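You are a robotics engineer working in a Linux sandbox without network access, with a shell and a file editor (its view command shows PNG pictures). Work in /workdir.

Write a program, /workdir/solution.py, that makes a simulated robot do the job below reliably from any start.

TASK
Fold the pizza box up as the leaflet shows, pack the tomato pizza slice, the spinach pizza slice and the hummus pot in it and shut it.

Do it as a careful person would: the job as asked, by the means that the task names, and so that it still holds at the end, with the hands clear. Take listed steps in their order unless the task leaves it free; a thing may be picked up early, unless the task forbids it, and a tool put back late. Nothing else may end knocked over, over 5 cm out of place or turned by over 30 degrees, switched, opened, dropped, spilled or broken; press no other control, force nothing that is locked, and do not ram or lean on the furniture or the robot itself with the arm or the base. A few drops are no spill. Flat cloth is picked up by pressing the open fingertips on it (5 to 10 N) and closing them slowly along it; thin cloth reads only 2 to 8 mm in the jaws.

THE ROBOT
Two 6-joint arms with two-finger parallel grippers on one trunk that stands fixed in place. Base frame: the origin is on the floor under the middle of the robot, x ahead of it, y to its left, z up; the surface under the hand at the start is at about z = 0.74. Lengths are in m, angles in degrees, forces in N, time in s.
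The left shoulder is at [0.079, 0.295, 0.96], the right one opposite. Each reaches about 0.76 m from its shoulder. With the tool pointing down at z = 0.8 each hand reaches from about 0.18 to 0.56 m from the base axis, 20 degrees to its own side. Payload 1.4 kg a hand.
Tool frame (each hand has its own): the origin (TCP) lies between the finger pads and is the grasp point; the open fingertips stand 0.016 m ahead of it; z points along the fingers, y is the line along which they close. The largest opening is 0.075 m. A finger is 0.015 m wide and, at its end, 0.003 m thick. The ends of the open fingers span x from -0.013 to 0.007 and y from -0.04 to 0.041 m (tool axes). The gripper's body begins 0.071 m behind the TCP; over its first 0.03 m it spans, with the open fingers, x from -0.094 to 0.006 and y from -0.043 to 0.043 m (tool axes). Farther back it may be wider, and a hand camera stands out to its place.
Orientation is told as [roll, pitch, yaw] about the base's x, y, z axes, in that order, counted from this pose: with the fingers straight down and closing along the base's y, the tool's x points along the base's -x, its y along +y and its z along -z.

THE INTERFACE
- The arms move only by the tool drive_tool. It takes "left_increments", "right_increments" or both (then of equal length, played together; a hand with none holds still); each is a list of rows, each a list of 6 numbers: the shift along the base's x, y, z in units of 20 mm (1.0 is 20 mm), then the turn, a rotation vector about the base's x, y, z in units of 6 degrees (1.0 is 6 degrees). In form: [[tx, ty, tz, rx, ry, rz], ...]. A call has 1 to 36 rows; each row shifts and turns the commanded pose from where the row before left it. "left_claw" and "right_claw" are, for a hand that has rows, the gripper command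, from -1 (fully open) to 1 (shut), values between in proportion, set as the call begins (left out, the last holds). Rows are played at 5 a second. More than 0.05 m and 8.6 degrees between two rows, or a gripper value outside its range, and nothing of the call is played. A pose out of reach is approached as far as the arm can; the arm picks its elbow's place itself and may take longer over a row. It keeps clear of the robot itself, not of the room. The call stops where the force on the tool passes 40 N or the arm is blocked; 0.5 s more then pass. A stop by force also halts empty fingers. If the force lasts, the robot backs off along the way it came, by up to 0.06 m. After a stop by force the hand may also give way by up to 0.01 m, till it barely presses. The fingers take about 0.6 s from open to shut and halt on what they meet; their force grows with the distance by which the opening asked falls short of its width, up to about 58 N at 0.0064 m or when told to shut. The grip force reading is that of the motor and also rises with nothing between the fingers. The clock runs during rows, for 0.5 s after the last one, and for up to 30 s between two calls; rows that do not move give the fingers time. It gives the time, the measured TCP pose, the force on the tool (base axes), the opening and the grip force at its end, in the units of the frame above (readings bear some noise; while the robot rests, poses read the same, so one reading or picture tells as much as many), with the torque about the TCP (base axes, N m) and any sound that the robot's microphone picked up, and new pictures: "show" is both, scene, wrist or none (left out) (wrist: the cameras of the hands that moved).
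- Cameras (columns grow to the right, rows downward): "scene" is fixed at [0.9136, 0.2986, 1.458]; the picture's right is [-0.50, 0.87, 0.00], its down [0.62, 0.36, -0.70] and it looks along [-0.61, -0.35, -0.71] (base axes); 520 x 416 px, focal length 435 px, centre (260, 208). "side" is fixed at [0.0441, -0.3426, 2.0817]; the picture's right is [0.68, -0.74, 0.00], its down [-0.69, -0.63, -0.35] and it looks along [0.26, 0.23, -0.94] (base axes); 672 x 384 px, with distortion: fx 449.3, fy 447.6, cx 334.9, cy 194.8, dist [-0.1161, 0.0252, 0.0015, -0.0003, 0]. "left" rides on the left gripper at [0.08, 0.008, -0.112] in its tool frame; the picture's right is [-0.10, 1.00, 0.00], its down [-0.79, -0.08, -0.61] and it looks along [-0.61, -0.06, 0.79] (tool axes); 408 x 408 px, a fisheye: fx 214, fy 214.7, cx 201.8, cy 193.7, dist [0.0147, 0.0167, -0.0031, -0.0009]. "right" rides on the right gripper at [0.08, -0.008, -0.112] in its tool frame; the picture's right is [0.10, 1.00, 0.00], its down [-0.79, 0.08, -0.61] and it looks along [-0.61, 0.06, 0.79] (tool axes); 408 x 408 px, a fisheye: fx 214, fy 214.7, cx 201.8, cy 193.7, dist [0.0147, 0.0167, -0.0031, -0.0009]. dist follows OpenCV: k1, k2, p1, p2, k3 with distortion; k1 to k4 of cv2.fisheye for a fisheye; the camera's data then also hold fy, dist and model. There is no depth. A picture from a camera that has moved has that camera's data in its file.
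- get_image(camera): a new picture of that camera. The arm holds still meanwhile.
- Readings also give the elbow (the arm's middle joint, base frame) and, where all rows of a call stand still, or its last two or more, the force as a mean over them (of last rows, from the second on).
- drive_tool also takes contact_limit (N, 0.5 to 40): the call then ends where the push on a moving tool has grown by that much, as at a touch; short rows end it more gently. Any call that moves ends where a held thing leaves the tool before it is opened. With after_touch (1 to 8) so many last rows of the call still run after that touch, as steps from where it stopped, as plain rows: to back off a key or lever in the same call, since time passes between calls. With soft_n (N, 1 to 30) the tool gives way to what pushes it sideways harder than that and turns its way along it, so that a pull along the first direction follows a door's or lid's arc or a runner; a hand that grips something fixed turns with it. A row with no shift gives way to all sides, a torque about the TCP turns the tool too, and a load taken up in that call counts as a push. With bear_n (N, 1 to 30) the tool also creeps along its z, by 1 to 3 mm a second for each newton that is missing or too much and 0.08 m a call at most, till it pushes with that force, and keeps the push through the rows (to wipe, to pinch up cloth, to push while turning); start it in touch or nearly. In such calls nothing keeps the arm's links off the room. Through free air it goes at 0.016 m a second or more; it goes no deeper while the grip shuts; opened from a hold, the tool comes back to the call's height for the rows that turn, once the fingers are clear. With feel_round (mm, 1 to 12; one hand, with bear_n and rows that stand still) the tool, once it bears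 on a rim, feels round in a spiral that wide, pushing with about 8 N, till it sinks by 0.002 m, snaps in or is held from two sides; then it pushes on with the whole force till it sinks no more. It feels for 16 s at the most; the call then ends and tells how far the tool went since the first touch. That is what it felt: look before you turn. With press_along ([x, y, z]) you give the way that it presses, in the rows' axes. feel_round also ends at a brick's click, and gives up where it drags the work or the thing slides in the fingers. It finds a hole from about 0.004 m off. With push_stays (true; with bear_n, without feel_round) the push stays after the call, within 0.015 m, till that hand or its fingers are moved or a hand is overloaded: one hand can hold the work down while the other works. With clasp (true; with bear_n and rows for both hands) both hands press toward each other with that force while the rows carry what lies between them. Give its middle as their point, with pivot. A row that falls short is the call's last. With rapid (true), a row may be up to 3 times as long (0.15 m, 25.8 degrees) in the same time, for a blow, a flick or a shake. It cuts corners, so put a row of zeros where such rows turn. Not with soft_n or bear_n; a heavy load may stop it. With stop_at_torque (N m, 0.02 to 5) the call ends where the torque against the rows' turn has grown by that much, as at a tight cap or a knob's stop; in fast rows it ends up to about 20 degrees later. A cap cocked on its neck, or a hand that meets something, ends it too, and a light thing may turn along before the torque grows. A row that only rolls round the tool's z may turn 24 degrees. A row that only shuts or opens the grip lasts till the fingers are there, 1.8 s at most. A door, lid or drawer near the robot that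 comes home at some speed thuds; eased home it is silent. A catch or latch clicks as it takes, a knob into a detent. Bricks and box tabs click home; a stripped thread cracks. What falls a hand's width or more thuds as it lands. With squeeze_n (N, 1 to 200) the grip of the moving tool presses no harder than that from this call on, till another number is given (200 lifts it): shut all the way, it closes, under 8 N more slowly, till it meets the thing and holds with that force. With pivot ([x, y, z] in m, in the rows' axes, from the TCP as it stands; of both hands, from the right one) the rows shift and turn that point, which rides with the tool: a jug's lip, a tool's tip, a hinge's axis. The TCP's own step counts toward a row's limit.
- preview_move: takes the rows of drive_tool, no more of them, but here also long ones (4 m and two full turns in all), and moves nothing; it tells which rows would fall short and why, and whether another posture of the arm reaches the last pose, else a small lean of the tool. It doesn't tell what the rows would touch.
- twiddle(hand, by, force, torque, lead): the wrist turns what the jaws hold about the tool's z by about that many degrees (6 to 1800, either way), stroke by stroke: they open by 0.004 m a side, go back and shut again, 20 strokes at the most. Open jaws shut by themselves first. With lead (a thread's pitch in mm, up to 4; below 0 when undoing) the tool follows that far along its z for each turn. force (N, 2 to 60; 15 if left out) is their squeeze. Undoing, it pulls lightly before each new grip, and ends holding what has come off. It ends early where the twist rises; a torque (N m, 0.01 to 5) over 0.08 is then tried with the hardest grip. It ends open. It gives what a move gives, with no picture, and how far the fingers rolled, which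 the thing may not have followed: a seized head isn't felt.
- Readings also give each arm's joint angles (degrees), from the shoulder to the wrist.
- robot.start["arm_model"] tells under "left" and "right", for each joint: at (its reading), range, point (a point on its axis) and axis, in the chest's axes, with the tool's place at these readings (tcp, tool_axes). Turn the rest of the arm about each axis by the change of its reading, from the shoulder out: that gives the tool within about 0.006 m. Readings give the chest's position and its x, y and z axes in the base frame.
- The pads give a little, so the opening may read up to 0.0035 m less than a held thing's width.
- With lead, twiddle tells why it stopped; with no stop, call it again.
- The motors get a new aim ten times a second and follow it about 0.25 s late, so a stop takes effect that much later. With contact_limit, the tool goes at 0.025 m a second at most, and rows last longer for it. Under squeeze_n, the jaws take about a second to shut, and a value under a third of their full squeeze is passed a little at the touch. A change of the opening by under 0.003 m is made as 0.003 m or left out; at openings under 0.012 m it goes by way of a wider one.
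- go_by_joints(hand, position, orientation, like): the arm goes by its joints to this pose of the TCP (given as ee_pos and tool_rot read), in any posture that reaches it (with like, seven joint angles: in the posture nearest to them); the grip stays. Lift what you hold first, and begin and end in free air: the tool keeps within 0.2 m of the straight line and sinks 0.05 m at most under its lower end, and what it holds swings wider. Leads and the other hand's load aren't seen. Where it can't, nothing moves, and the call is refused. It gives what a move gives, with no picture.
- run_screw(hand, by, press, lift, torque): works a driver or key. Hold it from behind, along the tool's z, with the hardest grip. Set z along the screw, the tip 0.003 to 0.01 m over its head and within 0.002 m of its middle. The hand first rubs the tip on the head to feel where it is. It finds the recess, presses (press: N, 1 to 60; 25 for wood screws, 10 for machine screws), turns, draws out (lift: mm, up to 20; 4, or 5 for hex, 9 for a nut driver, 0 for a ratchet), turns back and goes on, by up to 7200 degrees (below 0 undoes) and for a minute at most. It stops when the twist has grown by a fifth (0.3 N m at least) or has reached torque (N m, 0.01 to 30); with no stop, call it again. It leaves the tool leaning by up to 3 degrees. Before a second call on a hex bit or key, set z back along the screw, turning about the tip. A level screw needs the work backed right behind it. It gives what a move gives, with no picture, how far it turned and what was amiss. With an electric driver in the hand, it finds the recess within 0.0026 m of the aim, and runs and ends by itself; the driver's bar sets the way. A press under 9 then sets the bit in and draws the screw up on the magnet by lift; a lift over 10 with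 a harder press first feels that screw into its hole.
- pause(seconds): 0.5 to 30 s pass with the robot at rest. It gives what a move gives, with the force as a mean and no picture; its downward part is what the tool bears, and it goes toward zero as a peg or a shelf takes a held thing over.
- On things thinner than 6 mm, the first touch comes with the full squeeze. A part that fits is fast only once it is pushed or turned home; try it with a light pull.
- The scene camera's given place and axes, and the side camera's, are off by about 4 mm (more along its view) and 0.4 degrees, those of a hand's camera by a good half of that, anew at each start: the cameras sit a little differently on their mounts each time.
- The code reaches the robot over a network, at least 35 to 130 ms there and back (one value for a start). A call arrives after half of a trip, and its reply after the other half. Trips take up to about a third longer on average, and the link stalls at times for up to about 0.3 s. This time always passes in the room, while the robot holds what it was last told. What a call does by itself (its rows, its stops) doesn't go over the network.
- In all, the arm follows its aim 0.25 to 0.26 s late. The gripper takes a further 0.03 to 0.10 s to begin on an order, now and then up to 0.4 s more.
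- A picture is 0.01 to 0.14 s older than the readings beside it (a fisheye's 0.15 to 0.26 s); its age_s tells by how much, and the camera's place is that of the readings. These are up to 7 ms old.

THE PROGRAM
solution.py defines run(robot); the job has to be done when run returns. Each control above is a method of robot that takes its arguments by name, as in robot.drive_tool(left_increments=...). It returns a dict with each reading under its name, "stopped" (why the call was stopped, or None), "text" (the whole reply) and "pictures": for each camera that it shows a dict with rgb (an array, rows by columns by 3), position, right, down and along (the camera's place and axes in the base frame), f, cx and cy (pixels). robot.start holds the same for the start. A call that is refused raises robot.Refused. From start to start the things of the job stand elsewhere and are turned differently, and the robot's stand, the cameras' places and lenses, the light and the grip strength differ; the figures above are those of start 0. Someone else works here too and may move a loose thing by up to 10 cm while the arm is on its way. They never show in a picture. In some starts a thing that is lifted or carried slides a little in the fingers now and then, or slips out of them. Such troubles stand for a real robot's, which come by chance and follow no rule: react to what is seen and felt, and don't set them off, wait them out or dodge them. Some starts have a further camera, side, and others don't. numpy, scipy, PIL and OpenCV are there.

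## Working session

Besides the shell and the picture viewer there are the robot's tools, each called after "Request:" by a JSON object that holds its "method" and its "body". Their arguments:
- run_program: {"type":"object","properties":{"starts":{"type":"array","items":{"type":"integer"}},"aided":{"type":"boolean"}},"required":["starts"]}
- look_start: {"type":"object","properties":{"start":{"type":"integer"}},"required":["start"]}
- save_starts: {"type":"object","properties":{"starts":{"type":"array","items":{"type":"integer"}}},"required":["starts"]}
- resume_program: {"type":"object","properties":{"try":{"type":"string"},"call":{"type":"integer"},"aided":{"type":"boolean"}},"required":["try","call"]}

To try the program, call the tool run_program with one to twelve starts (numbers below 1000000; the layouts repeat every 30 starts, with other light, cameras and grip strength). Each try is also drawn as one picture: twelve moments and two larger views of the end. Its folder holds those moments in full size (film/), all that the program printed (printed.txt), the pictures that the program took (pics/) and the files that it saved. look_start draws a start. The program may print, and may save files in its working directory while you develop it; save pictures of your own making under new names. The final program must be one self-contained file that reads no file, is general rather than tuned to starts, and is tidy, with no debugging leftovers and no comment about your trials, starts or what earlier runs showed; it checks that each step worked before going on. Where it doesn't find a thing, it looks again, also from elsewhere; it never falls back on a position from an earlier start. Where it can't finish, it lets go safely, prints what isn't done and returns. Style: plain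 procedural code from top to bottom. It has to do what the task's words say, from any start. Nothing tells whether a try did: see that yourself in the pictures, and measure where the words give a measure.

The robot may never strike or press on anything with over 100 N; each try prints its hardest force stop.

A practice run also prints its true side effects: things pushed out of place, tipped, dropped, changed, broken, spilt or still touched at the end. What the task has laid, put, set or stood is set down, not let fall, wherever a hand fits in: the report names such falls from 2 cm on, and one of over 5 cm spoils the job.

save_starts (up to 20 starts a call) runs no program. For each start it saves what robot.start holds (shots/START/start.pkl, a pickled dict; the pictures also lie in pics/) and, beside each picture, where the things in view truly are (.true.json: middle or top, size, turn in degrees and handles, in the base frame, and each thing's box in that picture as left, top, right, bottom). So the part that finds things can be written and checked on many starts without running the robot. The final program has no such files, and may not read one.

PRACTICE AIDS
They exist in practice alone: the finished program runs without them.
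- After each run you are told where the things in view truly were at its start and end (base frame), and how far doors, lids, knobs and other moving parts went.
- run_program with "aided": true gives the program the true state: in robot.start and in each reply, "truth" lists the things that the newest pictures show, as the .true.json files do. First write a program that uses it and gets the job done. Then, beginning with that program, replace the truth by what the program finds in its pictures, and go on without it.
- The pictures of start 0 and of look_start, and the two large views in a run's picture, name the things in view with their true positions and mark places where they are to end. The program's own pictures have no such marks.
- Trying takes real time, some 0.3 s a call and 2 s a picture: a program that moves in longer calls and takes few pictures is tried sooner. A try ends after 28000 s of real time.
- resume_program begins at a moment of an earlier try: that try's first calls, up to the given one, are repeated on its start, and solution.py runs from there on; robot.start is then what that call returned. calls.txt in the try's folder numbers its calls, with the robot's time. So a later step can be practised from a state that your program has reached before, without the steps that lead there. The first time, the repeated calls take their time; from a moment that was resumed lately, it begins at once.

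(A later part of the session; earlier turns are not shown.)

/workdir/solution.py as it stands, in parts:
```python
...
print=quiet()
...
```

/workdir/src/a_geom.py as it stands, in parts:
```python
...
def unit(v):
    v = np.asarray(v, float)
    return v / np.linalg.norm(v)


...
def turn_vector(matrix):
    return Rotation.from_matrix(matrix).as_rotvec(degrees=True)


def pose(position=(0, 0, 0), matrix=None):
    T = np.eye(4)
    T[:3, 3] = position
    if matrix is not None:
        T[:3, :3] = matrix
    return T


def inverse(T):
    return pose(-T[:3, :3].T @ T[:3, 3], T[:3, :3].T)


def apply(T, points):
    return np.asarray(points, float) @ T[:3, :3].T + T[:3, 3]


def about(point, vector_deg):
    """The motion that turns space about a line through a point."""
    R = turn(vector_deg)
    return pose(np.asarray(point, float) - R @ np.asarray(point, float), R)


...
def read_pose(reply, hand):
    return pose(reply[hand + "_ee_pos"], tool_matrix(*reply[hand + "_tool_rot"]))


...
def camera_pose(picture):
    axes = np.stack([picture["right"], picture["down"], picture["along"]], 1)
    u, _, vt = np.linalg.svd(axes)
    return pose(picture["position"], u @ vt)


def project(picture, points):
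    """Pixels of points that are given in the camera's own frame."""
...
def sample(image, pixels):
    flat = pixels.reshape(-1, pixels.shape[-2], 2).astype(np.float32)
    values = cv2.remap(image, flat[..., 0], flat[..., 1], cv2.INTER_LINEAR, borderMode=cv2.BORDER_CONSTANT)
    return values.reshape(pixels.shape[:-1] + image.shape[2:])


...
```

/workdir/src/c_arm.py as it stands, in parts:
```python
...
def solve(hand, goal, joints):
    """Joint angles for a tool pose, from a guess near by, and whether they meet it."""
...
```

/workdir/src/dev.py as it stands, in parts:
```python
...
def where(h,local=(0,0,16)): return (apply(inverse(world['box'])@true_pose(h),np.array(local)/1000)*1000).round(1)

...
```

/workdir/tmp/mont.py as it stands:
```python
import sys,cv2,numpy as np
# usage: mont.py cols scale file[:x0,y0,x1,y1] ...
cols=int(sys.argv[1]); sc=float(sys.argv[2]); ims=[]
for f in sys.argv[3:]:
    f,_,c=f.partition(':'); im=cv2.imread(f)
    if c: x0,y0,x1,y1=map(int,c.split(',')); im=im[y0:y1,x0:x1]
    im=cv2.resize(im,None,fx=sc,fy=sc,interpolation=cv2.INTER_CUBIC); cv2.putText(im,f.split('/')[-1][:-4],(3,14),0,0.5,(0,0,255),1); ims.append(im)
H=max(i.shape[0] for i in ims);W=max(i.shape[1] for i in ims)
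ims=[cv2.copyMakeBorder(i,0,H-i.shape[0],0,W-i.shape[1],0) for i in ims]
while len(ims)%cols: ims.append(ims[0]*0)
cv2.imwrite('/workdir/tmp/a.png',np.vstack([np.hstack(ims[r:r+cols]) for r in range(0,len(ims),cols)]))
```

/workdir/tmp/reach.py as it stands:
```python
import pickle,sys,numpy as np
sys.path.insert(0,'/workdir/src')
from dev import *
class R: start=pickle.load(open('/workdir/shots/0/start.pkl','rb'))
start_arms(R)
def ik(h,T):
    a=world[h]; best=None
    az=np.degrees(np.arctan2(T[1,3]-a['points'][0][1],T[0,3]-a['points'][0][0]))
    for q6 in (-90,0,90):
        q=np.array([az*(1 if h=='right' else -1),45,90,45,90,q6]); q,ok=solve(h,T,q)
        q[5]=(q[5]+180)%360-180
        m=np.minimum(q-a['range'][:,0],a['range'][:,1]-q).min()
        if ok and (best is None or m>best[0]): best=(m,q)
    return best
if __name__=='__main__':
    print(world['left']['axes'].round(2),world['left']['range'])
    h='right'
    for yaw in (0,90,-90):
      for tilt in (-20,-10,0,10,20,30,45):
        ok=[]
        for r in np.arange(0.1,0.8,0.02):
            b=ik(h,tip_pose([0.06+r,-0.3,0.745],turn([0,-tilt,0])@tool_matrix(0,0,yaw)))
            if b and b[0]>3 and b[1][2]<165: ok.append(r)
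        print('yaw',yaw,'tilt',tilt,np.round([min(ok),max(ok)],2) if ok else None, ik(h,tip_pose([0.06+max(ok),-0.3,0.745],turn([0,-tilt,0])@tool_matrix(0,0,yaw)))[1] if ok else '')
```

View /workdir/tmp/a.png

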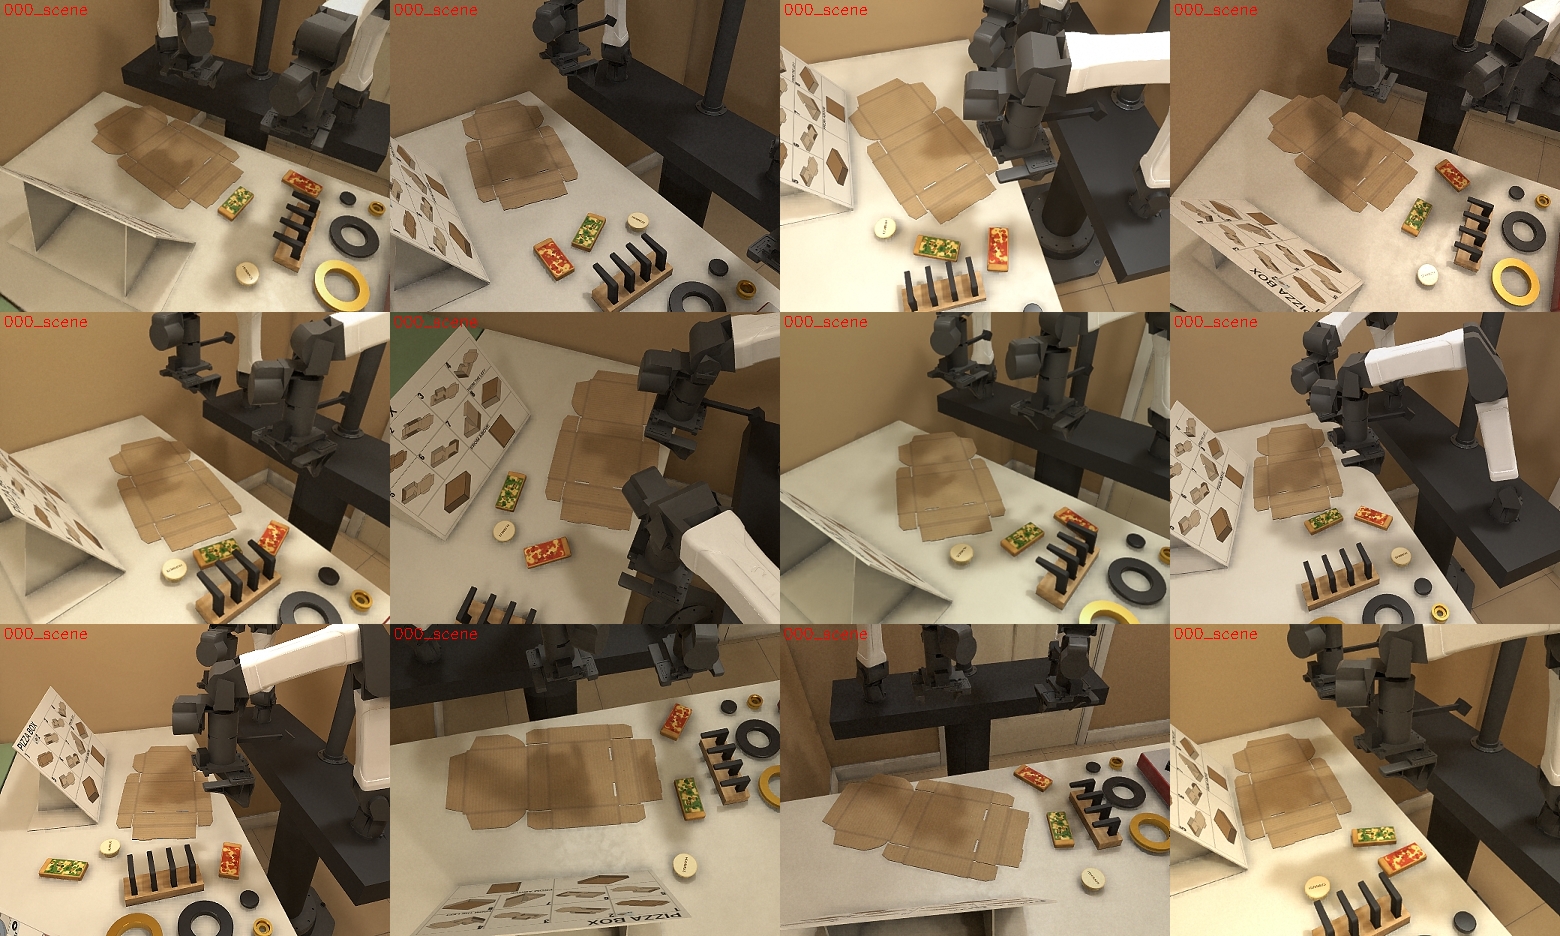

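```bash
cd /workdir && cat > tmp/mount.py <<'E'
import sys,pickle; sys.path.insert(0,'/workdir/src')
from a_geom import *
np.set_printoptions(suppress=True,linewidth=200,precision=2)
for s in (0,1,2,3,4,5):
    r=pickle.load(open(f'/workdir/shots/{s}/start.pkl','rb'))
    for h in ('left','right'):
        p=r['pictures'][h]; M=inverse(read_pose(r,h))@camera_pose(p)
        print(s,h,M[:3,3]*1000,turn_vector(M[:3,:3]),p['f'],p['fy'],p['cx'],p['cy'],p['dist'],p['rgb'].shape,r[h+'_opening'])
    print('   ',{k:(v['rgb'].shape,v['f'],v.get('model')) for k,v in r['pictures'].items() if k in('scene','side')})
E
python3 tmp/mount.py; python3 tmp/mont.py 3 1.2 $(for s in 0 1 4; do echo shots/$s/pics/000_left.png; done) $(for s in 0 1 4; do echo shots/$s/pics/000_right.png; done)
```

```text
0 left [  78.95    8.02 -111.87] [-28.45 -31.5   91.78] 214.0 214.7 201.8 193.7 [ 0.01  0.02 -0.   -0.  ] (408, 408, 3) 0.075
0 right [  79.63   -8.93 -112.09] [-30.55 -27.83  81.11] 214.0 214.7 201.8 193.7 [ 0.01  0.02 -0.   -0.  ] (408, 408, 3) 0.075
    {'scene': ((416, 520, 3), 434.7, None), 'side': ((384, 672, 3), 449.3, 'radial')}
1 left [  79.56    8.14 -111.91] [-28.41 -31.32  91.79] 214.0 214.7 201.8 193.7 [ 0.01  0.02 -0.   -0.  ] (408, 408, 3) 0.0749
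1 right [  78.64   -8.51 -111.89] [-30.56 -27.73  81.05] 214.0 214.7 201.8 193.7 [ 0.01  0.02 -0.   -0.  ] (408, 408, 3) 0.0749
    {'scene': ((416, 520, 3), 571.5, None), 'side': ((384, 672, 3), 474.5, 'radial')}
2 left [  79.65    7.19 -112.01] [-28.51 -31.31  91.75] 214.0 214.7 201.8 193.7 [ 0.01  0.02 -0.   -0.  ] (408, 408, 3) 0.0749
2 right [  80.33   -7.05 -111.99] [-30.66 -27.64  81.06] 214.0 214.7 201.8 193.7 [ 0.01  0.02 -0.   -0.  ] (408, 408, 3) 0.0749
    {'scene': ((416, 520, 3), 511.6, None), 'side': ((384, 672, 3), 474.5, 'radial')}
3 left [  79.91    7.91 -112.02] [-28.46 -31.41  91.8 ] 214.0 214.7 201.8 193.7 [ 0.01  0.02 -0.   -0.  ] (408, 408, 3) 0.0749
3 right [  78.36   -7.15 -111.77] [-30.62 -27.72  81.13] 214.0 214.7 201.8 193.7 [ 0.01  0.02 -0.   -0.  ] (408, 408, 3) 0.0749
    {'scene': ((416, 520, 3), 439.0, None), 'side': ((384, 672, 3), 375.2, 'radial')}
4 left [  78.82    8.21 -111.78] [-28.46 -31.37  91.77] 214.0 214.7 201.8 193.7 [ 0.01  0.02 -0.   -0.  ] (408, 408, 3) 0.0749
4 right [  79.02   -9.27 -111.97] [-30.61 -27.65  81.19] 214.0 214.7 201.8 193.7 [ 0.01  0.02 -0.   -0.  ] (408, 408, 3) 0.0749
    {'scene': ((416, 520, 3), 512.0, None), 'side': ((384, 672, 3), 474.5, 'radial')}
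5 left [  79.9     7.4  -111.97] [-28.4  -31.27  91.89] 214.0 214.7 201.8 193.7 [ 0.01  0.02 -0.   -0.  ] (408, 408, 3) 0.0749
5 right [  79.81   -6.35 -112.1 ] [-30.57 -27.56  81.27] 214.0 214.7 201.8 193.7 [ 0.01  0.02 -0.   -0.  ] (408, 408, 3) 0.0749
    {'scene': ((416, 520, 3), 462.9, None), 'side': ((384, 672, 3), 474.5, 'radial')}
```

View /workdir/tmp/a.png

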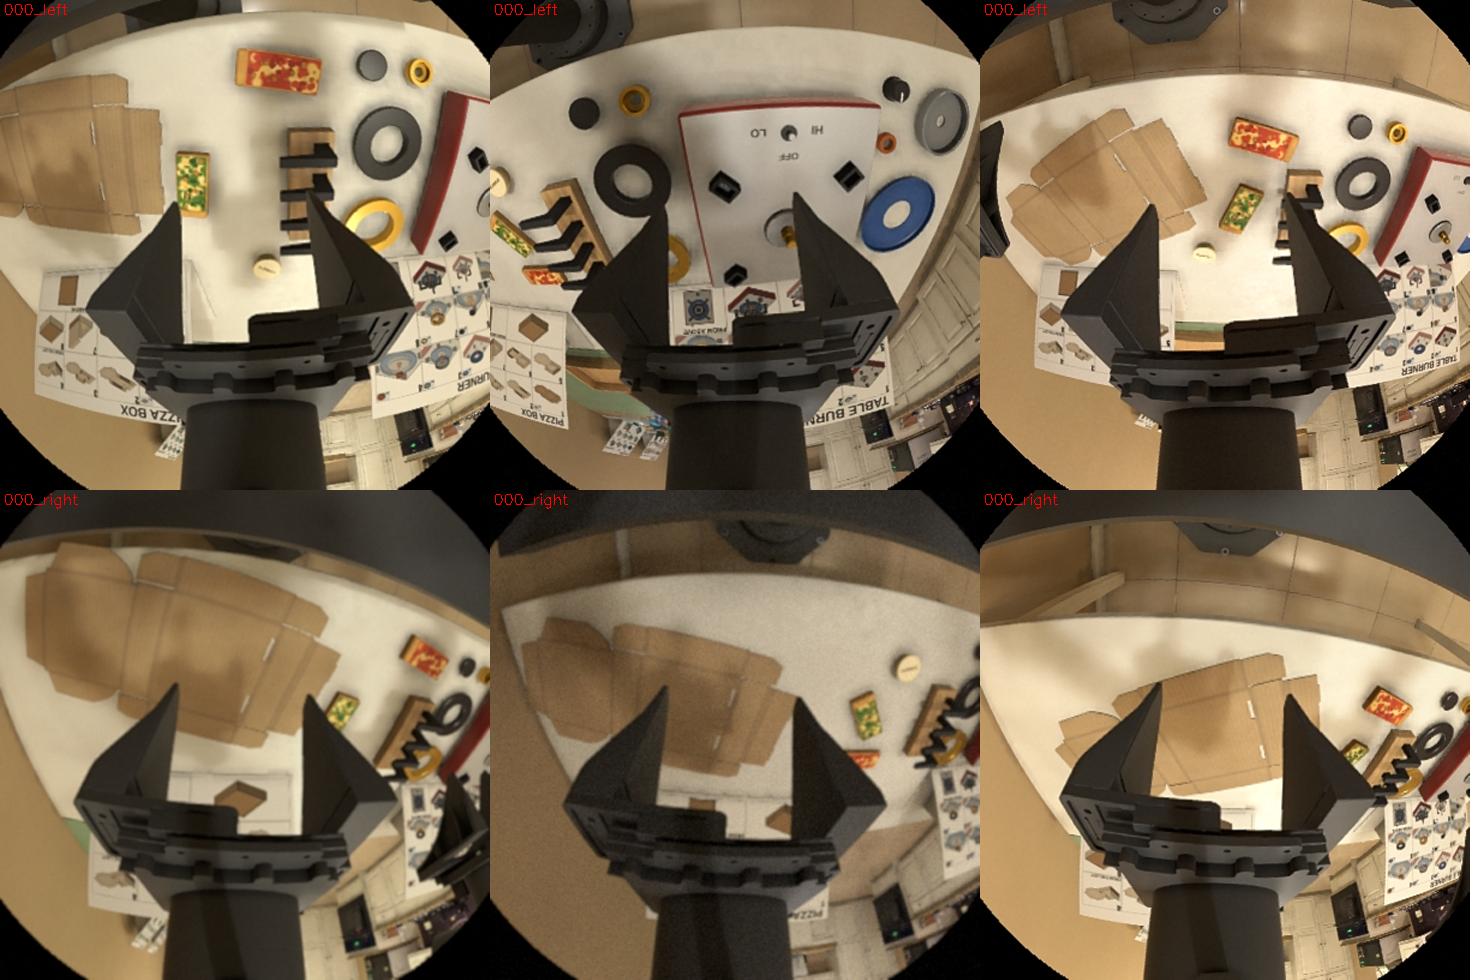

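```bash
cd /workdir && cat > tmp/mount2.py <<'E'
import sys,pickle; sys.path.insert(0,'/workdir/src')
from a_geom import *
np.set_printoptions(suppress=True,linewidth=200,precision=1)
def rays(p,px):
    K=np.array([[p['f'],0,p['cx']],[0,p['fy'],p['cy']],[0,0,1]])
    u=cv2.fisheye.undistortPoints(np.asarray(px,float).reshape(-1,1,2),K,np.array(p['dist'],float)).reshape(-1,2)
    return np.c_[u,np.ones(len(u))]
out=[]
for h in ('left','right'):
    ims=[];Ms=[]
    for s in range(30):
        r=pickle.load(open(f'/workdir/shots/{s}/start.pkl','rb')); p=r['pictures'][h]
        ims.append(p['rgb'][...,0]); Ms.append(inverse(read_pose(r,h))@camera_pose(p))
    M=Ms[0].copy(); M[:3,3]=np.mean([m[:3,3] for m in Ms],0)
    med=np.median(ims,0); out.append(cv2.resize(med[140:320,50:370].astype(np.uint8),None,fx=3,fy=3,interpolation=cv2.INTER_CUBIC))
    big=cv2.resize(med.astype(np.float32),None,fx=4,fy=4,interpolation=cv2.INTER_CUBIC)
    for y in (166,169,172,176,180,190,200,210,220,230,240,250):
        row=big[y*4+2]<95; e=(np.where(np.diff(row.astype(int)))[0]+1)/4-0.5; e=e[(e>55)&(e<360)]
        if len(e)!=4: print(h,y,e); continue
        d=rays(p,[(x,y+0.125) for x in e])@M[:3,:3].T; o=M[:3,3]
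        pts=[o+d[0]*(0.007-o[0])/d[0,0],o+d[1]*(-0.0375-o[1])/d[1,1],o+d[2]*(0.0375-o[1])/d[2,1],o+d[3]*(0.007-o[0])/d[3,0]]
        print(h,y,*[q*1000 for q in pts])
cv2.imwrite('tmp/a.png',np.vstack(out))
E
python3 tmp/mount2.py; sed -n 1,30p tmp/coll.py
```

```text
left 166 [253.8 262.  347.5 350.2 351.5 355.2]
left 169 [253.8 264.2 348.8 351.8 352.  354.5]
left 172 [143.  147.5 253.5 267.  352.5 354. ]
left 176 [  7.  -41.7   6.4] [  2.1 -37.5  13.2] [-7.  37.5 15.7] [ 7.  42.2 -6.1]
left 180 [  7.  -42.3   1.7] [ -0.5 -37.5  11.9] [-8.9 37.5 13.4] [  7.   43.7 -10.6]
left 190 [130.5 150.2 253.5 286.  339.  340.  342.8 343.2 344.5 347.5]
left 200 [122.5 150.5 257.  296.8 339.8 340.8 341.  344.2]
left 210 [  7.  -50.4 -27. ] [-15.  -37.5  -3.8] [-24.7  37.5  -1.4] [  7.   54.7 -38.6]
left 220 [  7.  -54.9 -34.9] [-19.1 -37.5  -9.6] [-28.   37.5  -8.2] [  7.   58.2 -46.3]
left 230 [  7.  -57.  -42.4] [-23.  -37.5 -15.3] [-30.3  37.5 -15.5] [  7.   59.9 -53.2]
left 240 [  7.  -59.5 -49.4] [-27.1 -37.5 -20.7] [-33.1  37.5 -22.2] [  7.   59.4 -59.3]
left 250 [  7.  -62.  -56.1] [-30.7 -37.5 -26.5] [-36.2  37.5 -28.3] [  7.   60.2 -65.2]
right 166 [139.8 148.5]
right 169 [137.8 148.5]
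right 172 [  7.  -43.2  -1.3] [ -0.9 -37.5  11.9] [ 5.7 37.5 13.2] [ 7.  39.2 11.4]
right 176 [  7.  -43.9  -5.9] [ -3.8 -37.5  11.3] [-1.  37.5 18.2] [ 7.  39.9  6.5]
right 180 [  7.  -44.7 -10.3] [ -5.7 -37.5   9.1] [-4.4 37.5 18. ] [ 7.  40.9  1.8]
right 190 [  7.  -48.4 -20.7] [-11.3 -37.5   5. ] [-10.8  37.5  14.1] [ 7.  42.8 -8.9]
right 200 [  7.  -51.8 -29.9] [-15.1 -37.5  -1.3] [-15.5  37.5   8. ] [  7.   45.8 -18.3]
right 210 [  7.  -55.1 -38.3] [-18.1 -37.5  -8.3] [-19.9  37.5   1.9] [  7.   49.8 -26.8]
right 220 [ 84.5 142.5 251.  299.5 359.5]
right 230 [ 76.  140.8 250.8 309.  357.  359.2]
right 240 [  7.  -60.1 -59.3] [-27.5 -37.5 -26.6] [-32.   37.5 -16.4] [  7.   58.6 -49.2]
right 250 [  7.  -60.2 -65.1] [-30.5 -37.5 -32.4] [-36.1  37.5 -22.1] [  7.   61.  -55.8]
import sys; sys.path.insert(0,'/workdir/tmp')
from reach import *
from scipy.spatial import cKDTree
def boxpts(x,y,z,n=6):
    g=np.stack(np.meshgrid(*[np.linspace(a,b,max(2,int(abs(b-a)/n)+1)) for a,b in (x,y,z)]),-1).reshape(-1,3); return g
def cyl(a,b,r,n=8):
    a,b=np.array(a,float),np.array(b,float); d=unit(b-a); e=unit(np.cross(d,[.3,.5,.8])); f=np.cross(d,e)
    return np.array([a+(b-a)*t+rr*(e*np.cos(p)+f*np.sin(p)) for t in np.linspace(0,1,int(np.linalg.norm(b-a)/n)+2) for rr in ((r,r/2) if t in(0,1) else (r,)) for p in np.linspace(0,6.28,int(r*6.28/n)+3)])
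Z=[16,-4,-33,-55,-70]; XM=[-8,-20,-45,-94,-94]; TH=[3,8,20,28,28]
FIN=np.array([(x,t*(1 if x>-30 else .55),z) for z in np.arange(16,-71,-4.) for x in np.linspace(6.5,np.interp(-z,-np.array(Z),XM),10) for t in (0,np.interp(-z,-np.array(Z),TH))])
BODY=np.vstack([boxpts((-94,6),(-43,43),(-71,-101),8),cyl((-44,0,-101),(-44,0,-200),31),cyl((-14,0,-125),(80,0,-112),5),boxpts((68,92),(-20,20),(-100,-124),8)])
def handpts(w): return np.vstack([FIN+[0,w/2,0],(FIN+[0,w/2,0])*[1,-1,1],BODY])
def cloud(h,T,w,arm=True):
    P=apply(T,handpts(w)/1000)*1000
    if not arm: return P
    r=ik(h,T)
    if r is None: return None
    a=world[h]; M=np.eye(4); pts=[]; ax=[]
    for p,x,ang in zip(a['points'],a['axes'],r[1]-a['at']):
        pts.append(apply(M,p)*1000); ax.append(M[:3,:3]@x); M=M@about(p,x*ang)
    c=apply(T,mm(-44,0,-166))*1000; d=unit(pts[4]-c)
    return np.vstack([P,cyl(c+d*25,c+d*78,33),cyl(pts[3]-ax[3]*40,pts[3]+ax[3]*40,38),cyl(pts[3],c+d*50,33),cyl(pts[2],pts[3],33,12),cyl(pts[1],pts[2],35,15)])
def gap(A,B): return -1 if A is None or B is None else cKDTree(A).query(B)[0].min().round(0)
def boxcloud(angles,names=None):
    out=[]
    for n,T in panel_poses(angles).items():
        if names and n not in names: continue
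        o=PANELS[n][3]; g=boxpts((o[:,0].min()*1000,o[:,0].max()*1000),(o[:,1].min()*1000,o[:,1].max()*1000),(0,2.6),3)
        g=g[inside(o,g[:,:2]/1000*0.9999)]; out.append(apply(world['box']@T,g/1000)*1000)
    return np.vstack(out)
```

View /workdir/tmp/a.png

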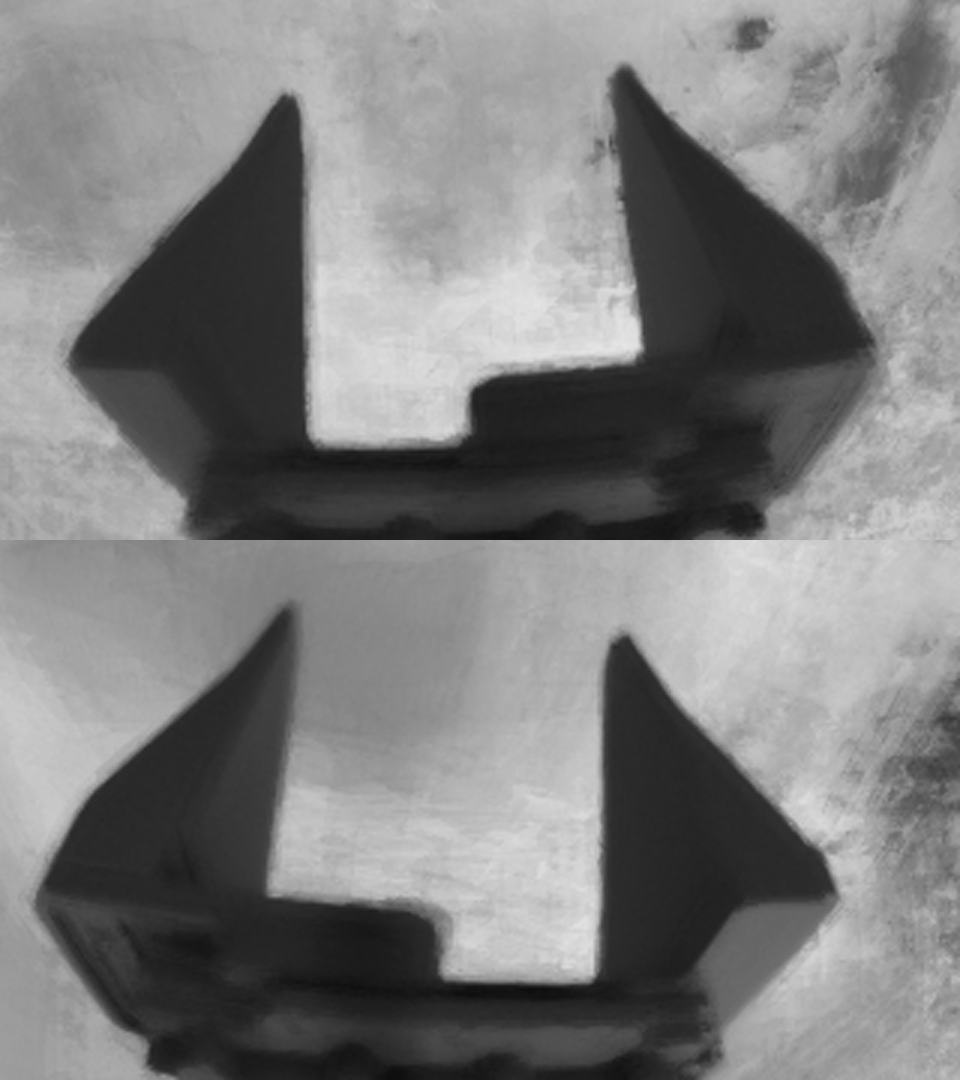

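```bash
cd /workdir && cat > tmp/mount3.py <<'E'
import sys,pickle; sys.path.insert(0,'/workdir/src')
from a_geom import *
np.set_printoptions(suppress=True,linewidth=200,precision=1)
def rays(p,px):
    K=np.array([[p['f'],0,p['cx']],[0,p['fy'],p['cy']],[0,0,1]])
    u=cv2.fisheye.undistortPoints(np.asarray(px,float).reshape(-1,1,2),K,np.array(p['dist'],float)).reshape(-1,2)
    return np.c_[u,np.ones(len(u))]
h='right'
R=[pickle.load(open(f'/workdir/shots/{s}/start.pkl','rb')) for s in range(30)]
Ms=[inverse(read_pose(r,h))@camera_pose(r['pictures'][h]) for r in R]
M0=Ms[0].copy(); M0[:3,3]=np.mean([m[:3,3] for m in Ms],0); p=R[0]['pictures'][h]
# rough polylines (pixels of the right camera) and the plane each lies on
f=lambda x,y:(50+x/3,140+(y-540)/3)
lines=[([f(288,606),f(235,668),f(160,735),f(95,795),f(42,890)],0,0.007),([f(269,885),f(285,740),f(295,612)],1,-0.0375),
       ([f(610,645),f(604,800),f(601,965)],1,0.0375),([f(830,880),f(805,843),f(735,775),f(672,705),f(630,637)],0,0.007),
       ([f(420,905),f(280,897)],2,-0.06),([f(590,982),f(450,980)],2,-0.071)]
P=[];T=[]
for pts,ax,val in lines:
    d=rays(p,pts)@M0[:3,:3].T; o=M0[:3,3]; q=o+d*((val-o[ax])/d[:,ax])[:,None]
    for a,b in zip(q,q[1:]):
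        for t in np.linspace(.08,.92,7): P.append(a+(b-a)*t); T.append(unit(b-a))
P=np.array(P);T=np.array(T)
def fit(r,M,P):
    p=r['pictures'][h]; img=cv2.GaussianBlur(p['rgb'][...,0].astype(np.float32),(0,0),0.7); M1=M.copy(); mv=np.zeros(6)
    for reach in (7,4,2.5,2):
        px=project(p,apply(inverse(M1),P)); t=project(p,apply(inverse(M1),P+T*1e-3))-px; n=np.c_[-t[:,1],t[:,0]]; n/=np.linalg.norm(n,axis=1)[:,None]
        st=np.arange(-reach-1,reach+1.01,.25); v=sample(img,px[:,None]+st[None,:,None]*n[:,None]); g=v[:,8:]-v[:,:-8]; st=st[4:-4]
        j=g.argmax(1); e=st[j]; ok=g.max(1)>25
        sl=np.stack([((project(p,apply(inverse(M1),P+d))-px)*n).sum(1)/1e-4 for d in np.eye(3)*1e-4],1)
        J=np.c_[-sl,-np.radians(np.cross(P-M1[:3,3],sl))]; pr=np.diag(np.r_[[.003]*3,[.3]*3]**-2.); d=np.zeros(6)
        for _ in range(4):
            w=ok*0.3/(0.4**2+(e-J@d)**2); d=np.linalg.solve(J.T@(J*w[:,None])+pr,J.T@(w*e)-pr@mv)
        mv+=d; M1=pose(d[:3])@about(M1[:3,3],d[3:])@M1
    return M1,mv,e-J@d,ok,sl
for it in range(4):
    res=[fit(r,M,P) for r,M in zip(R,Ms)]
    E=np.array([np.where(x[3],x[2],np.nan) for x in res]); m=np.nan_to_num(np.nanmedian(E,0)); sl=res[0][4]
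    P=P+sl*(m/(sl**2).sum(1))[:,None]; print('rms',np.nanmedian(np.abs(E)),np.isnan(E).mean())
tips=np.array([[-.003,-.0375,.016],[-.003,.0375,.016]])
D=[]
for s,(x,M) in enumerate(zip(res,Ms)):
    d=(apply(M@inverse(x[0]),tips)-tips).mean(0)*1000; D.append(np.r_[d,x[1][:3]*1000,x[1][3:],(M[:3,3]-M0[:3,3])*1000])
D=np.array(D); np.set_printoptions(precision=2); print(D[:10]); print('mean',D.mean(0)); print('std',D.std(0))
E
python3 tmp/mount3.py 2>&1 | grep -v Warn
```

```text
rms 0.4879646376053072 0.017346938775510204
rms 0.0672921971920348 0.016666666666666666
rms 0.05816781041070448 0.016666666666666666
rms 0.05911581467461342 0.016666666666666666
[[ 1.62 -1.25 -0.88 -1.76  0.97  0.8  -0.17  0.07  0.07  0.03 -0.99 -0.06]
 [-0.26 -0.81 -1.98  0.02  0.7   1.84 -0.1   0.11  0.07 -0.95 -0.57  0.14]
 [ 4.08  0.89 -4.31 -3.73 -1.16  4.55 -0.18 -0.15  0.09  0.74  0.88  0.03]
 [-1.62 -0.68 -0.49  1.48  0.39  0.42 -0.19  0.07  0.09 -1.23  0.78  0.25]
 [ 0.21 -0.16  1.93 -0.17  0.38 -1.92  0.17 -0.03 -0.12 -0.57 -1.33  0.05]
 [ 1.45  2.23  0.85 -1.41 -2.16 -0.83  0.01 -0.02  0.04  0.22  1.59 -0.07]
 [-1.29  0.47  1.4   1.17 -0.37 -1.49  0.07  0.05 -0.05 -1.22 -0.84 -0.17]
 [ 4.15  0.99  0.39 -4.15 -1.12 -0.39 -0.09  0.    0.05  1.61  0.49  0.13]
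 [ 0.38  0.54 -0.82 -0.1  -0.52  1.    0.06 -0.13 -0.09 -1.57  1.32 -0.21]
 [-1.    1.72  4.97  0.9  -1.72 -5.03 -0.03  0.05  0.05 -0.34 -0.67 -0.01]]
mean [ 0.99 -0.49 -0.29 -1.    0.41  0.28 -0.05  0.01  0.02 -0.   -0.   -0.  ]
std [2.04 1.76 1.73 1.98 1.66 1.74 0.11 0.08 0.07 0.96 0.93 0.17]
```

```bash
cd /workdir && cat > tmp/mount4.py <<'E'
exec(open('tmp/mount3.py').read().split('P=[];T=[]')[0])
V=[]
for pts,ax,val in lines:
    d=rays(p,pts)@M0[:3,:3].T; o=M0[:3,3]; V.append(o+d*((val-o[ax])/d[:,ax])[:,None])
ts=np.linspace(.1,.9,7)
def pts_(V):
    return np.array([a+(b-a)*t for q in V for a,b in zip(q,q[1:]) for t in ts]),np.array([unit(b-a) for q in V for a,b in zip(q,q[1:]) for t in ts])
def fit(p,M,P,T,sgn):
    P=P*[1,sgn,1];T=T*[1,sgn,1]*sgn
    img=cv2.GaussianBlur(p['rgb'][...,0].astype(np.float32),(0,0),0.7); M1=M.copy(); mv=np.zeros(6)
    for reach in (9,5,2.5,2):
        px=project(p,apply(inverse(M1),P)); t=project(p,apply(inverse(M1),P+T*1e-3))-px; n=np.c_[-t[:,1],t[:,0]]; n/=np.linalg.norm(n,axis=1)[:,None]
        st=np.arange(-reach-1,reach+1.01,.25); v=sample(img,px[:,None]+st[None,:,None]*n[:,None]); g=v[:,8:]-v[:,:-8]; st=st[4:-4]
        j=g.argmax(1); e=st[j]; ok=g.max(1)>25
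        sl=np.stack([((project(p,apply(inverse(M1),P+d))-px)*n).sum(1)/1e-4 for d in np.eye(3)*1e-4],1)
        J=np.c_[-sl,-np.radians(np.cross(P-M1[:3,3],sl))]; pr=np.diag(np.r_[[.002]*3,[.25]*3]**-2.); d=np.zeros(6)
        for _ in range(4):
            w=ok*0.5/((reach/6)**2+(e-J@d)**2); d=np.linalg.solve(J.T@(J*w[:,None])+pr,J.T@(w*e)-pr@mv)
        mv+=d; M1=pose(d[:3])@about(M1[:3,3],d[3:])@M1
    return M1,mv,e-J@d,ok,sl*[1,sgn,1]
data=[(r['pictures'][h],inverse(read_pose(r,h))@camera_pose(r['pictures'][h]),1 if h=='right' else -1) for h in('right','left') for r in R]
tips=np.array([[-.003,-.0375,.016],[-.003,.0375,.016]])
for it in range(6):
    P,T=pts_(V); res=[fit(p,M,P,T,s) for p,M,s in data]
    E=np.array([np.where(x[3],x[2],np.nan) for x in res]); m=np.nan_to_num(np.nanmedian(E,0)); sl=res[0][4]
    D=np.array([(apply(M@inverse(x[0]),tips)-tips).mean(0)*[1,s,1] for x,(p,M,s) in zip(res,data)])
    k=0
    for q,(_,ax,_) in zip(V,lines):
        n=len(q)-1; A=np.zeros((7*n,3*len(q)))
        for i in range(n):
            for j,t in enumerate(ts): A[7*i+j,3*i:3*i+3]=sl[k+7*i+j]*(1-t); A[7*i+j,3*i+3:3*i+6]=sl[k+7*i+j]*t
        q+=np.linalg.solve(A.T@A+np.eye(A.shape[1])*2e5,A.T@m[k:k+7*n]).reshape(-1,3); k+=7*n
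        if it<4: q+=D.mean(0)
    print('rms',np.nanmedian(np.abs(E[:30])),np.nanmedian(np.abs(E[30:])),np.isnan(E).mean(),D[:30].mean(0)*1000,D[30:].mean(0)*1000,D.std(0)*1000)
print([(q*1000).round(1).tolist() for q in V]); print(np.nanmean(np.abs(E)<.5,1).round(2)*100)
E
python3 tmp/mount4.py 2>&1 | grep -v Warn
```

```text
rms 0.47753896621050845 0.49122653426361856 0.04829931972789116 [ 0.9 -0.5 -0.3] [ 1.3  0.5 -1.3] [2.1 1.7 1.8]
rms 0.22051223102870804 0.21766666485970676 0.04812925170068027 [-0.1 -0.5  0.5] [ 0.1  0.6 -0.6] [2.1 1.7 1.8]
rms 0.2090484321282703 0.21733645616120426 0.04846938775510204 [-0.1 -0.6  0.6] [ 0.1  0.5 -0.6] [2.1 1.7 1.9]
rms 0.20779230692148906 0.22028203917483516 0.047789115646258505 [-0.1 -0.6  0.6] [ 0.1  0.5 -0.6] [2.1 1.7 1.9]
rms 0.2044800147859579 0.21718552082473078 0.04846938775510204 [-0.1 -0.6  0.5] [ 0.1  0.6 -0.6] [2.1 1.7 1.8]
rms 0.19982000601598546 0.21834020159716183 0.04846938775510204 [-0.1 -0.6  0.6] [ 0.1  0.5 -0.5] [2.1 1.7 1.9]
[[[8.3, -39.1, 11.3], [7.7, -44.0, -14.0], [8.1, -52.3, -34.8], [7.9, -59.2, -51.3], [8.1, -59.2, -69.3]], [[-35.2, -37.4, -32.9], [-16.0, -36.4, -4.7], [6.2, -35.8, 12.0]], [[1.3, 36.6, 17.0], [-24.2, 37.1, -9.3], [-45.9, 37.4, -42.2]], [[8.0, 60.6, -58.7], [7.6, 60.0, -52.4], [8.6, 50.9, -34.3], [8.4, 43.0, -14.5], [7.8, 39.2, 10.3]], [[3.2, -5.5, -61.5], [2.5, -25.8, -61.0]], [[2.3, 18.3, -71.8], [2.2, -1.1, -71.8]]]
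[89. 92. 88. 89. 92. 88. 89. 89. 87. 90. 90. 92. 91. 91. 84. 92. 87. 92. 91. 86. 92. 88. 77. 79. 87. 89. 92. 87. 90. 87. 83. 78. 78. 78. 80. 79. 82. 79. 84. 84. 85. 82. 77. 85. 86. 73. 86. 82. 90.
 74. 83. 87. 80. 69. 85. 82. 79. 81. 76. 71.]
```

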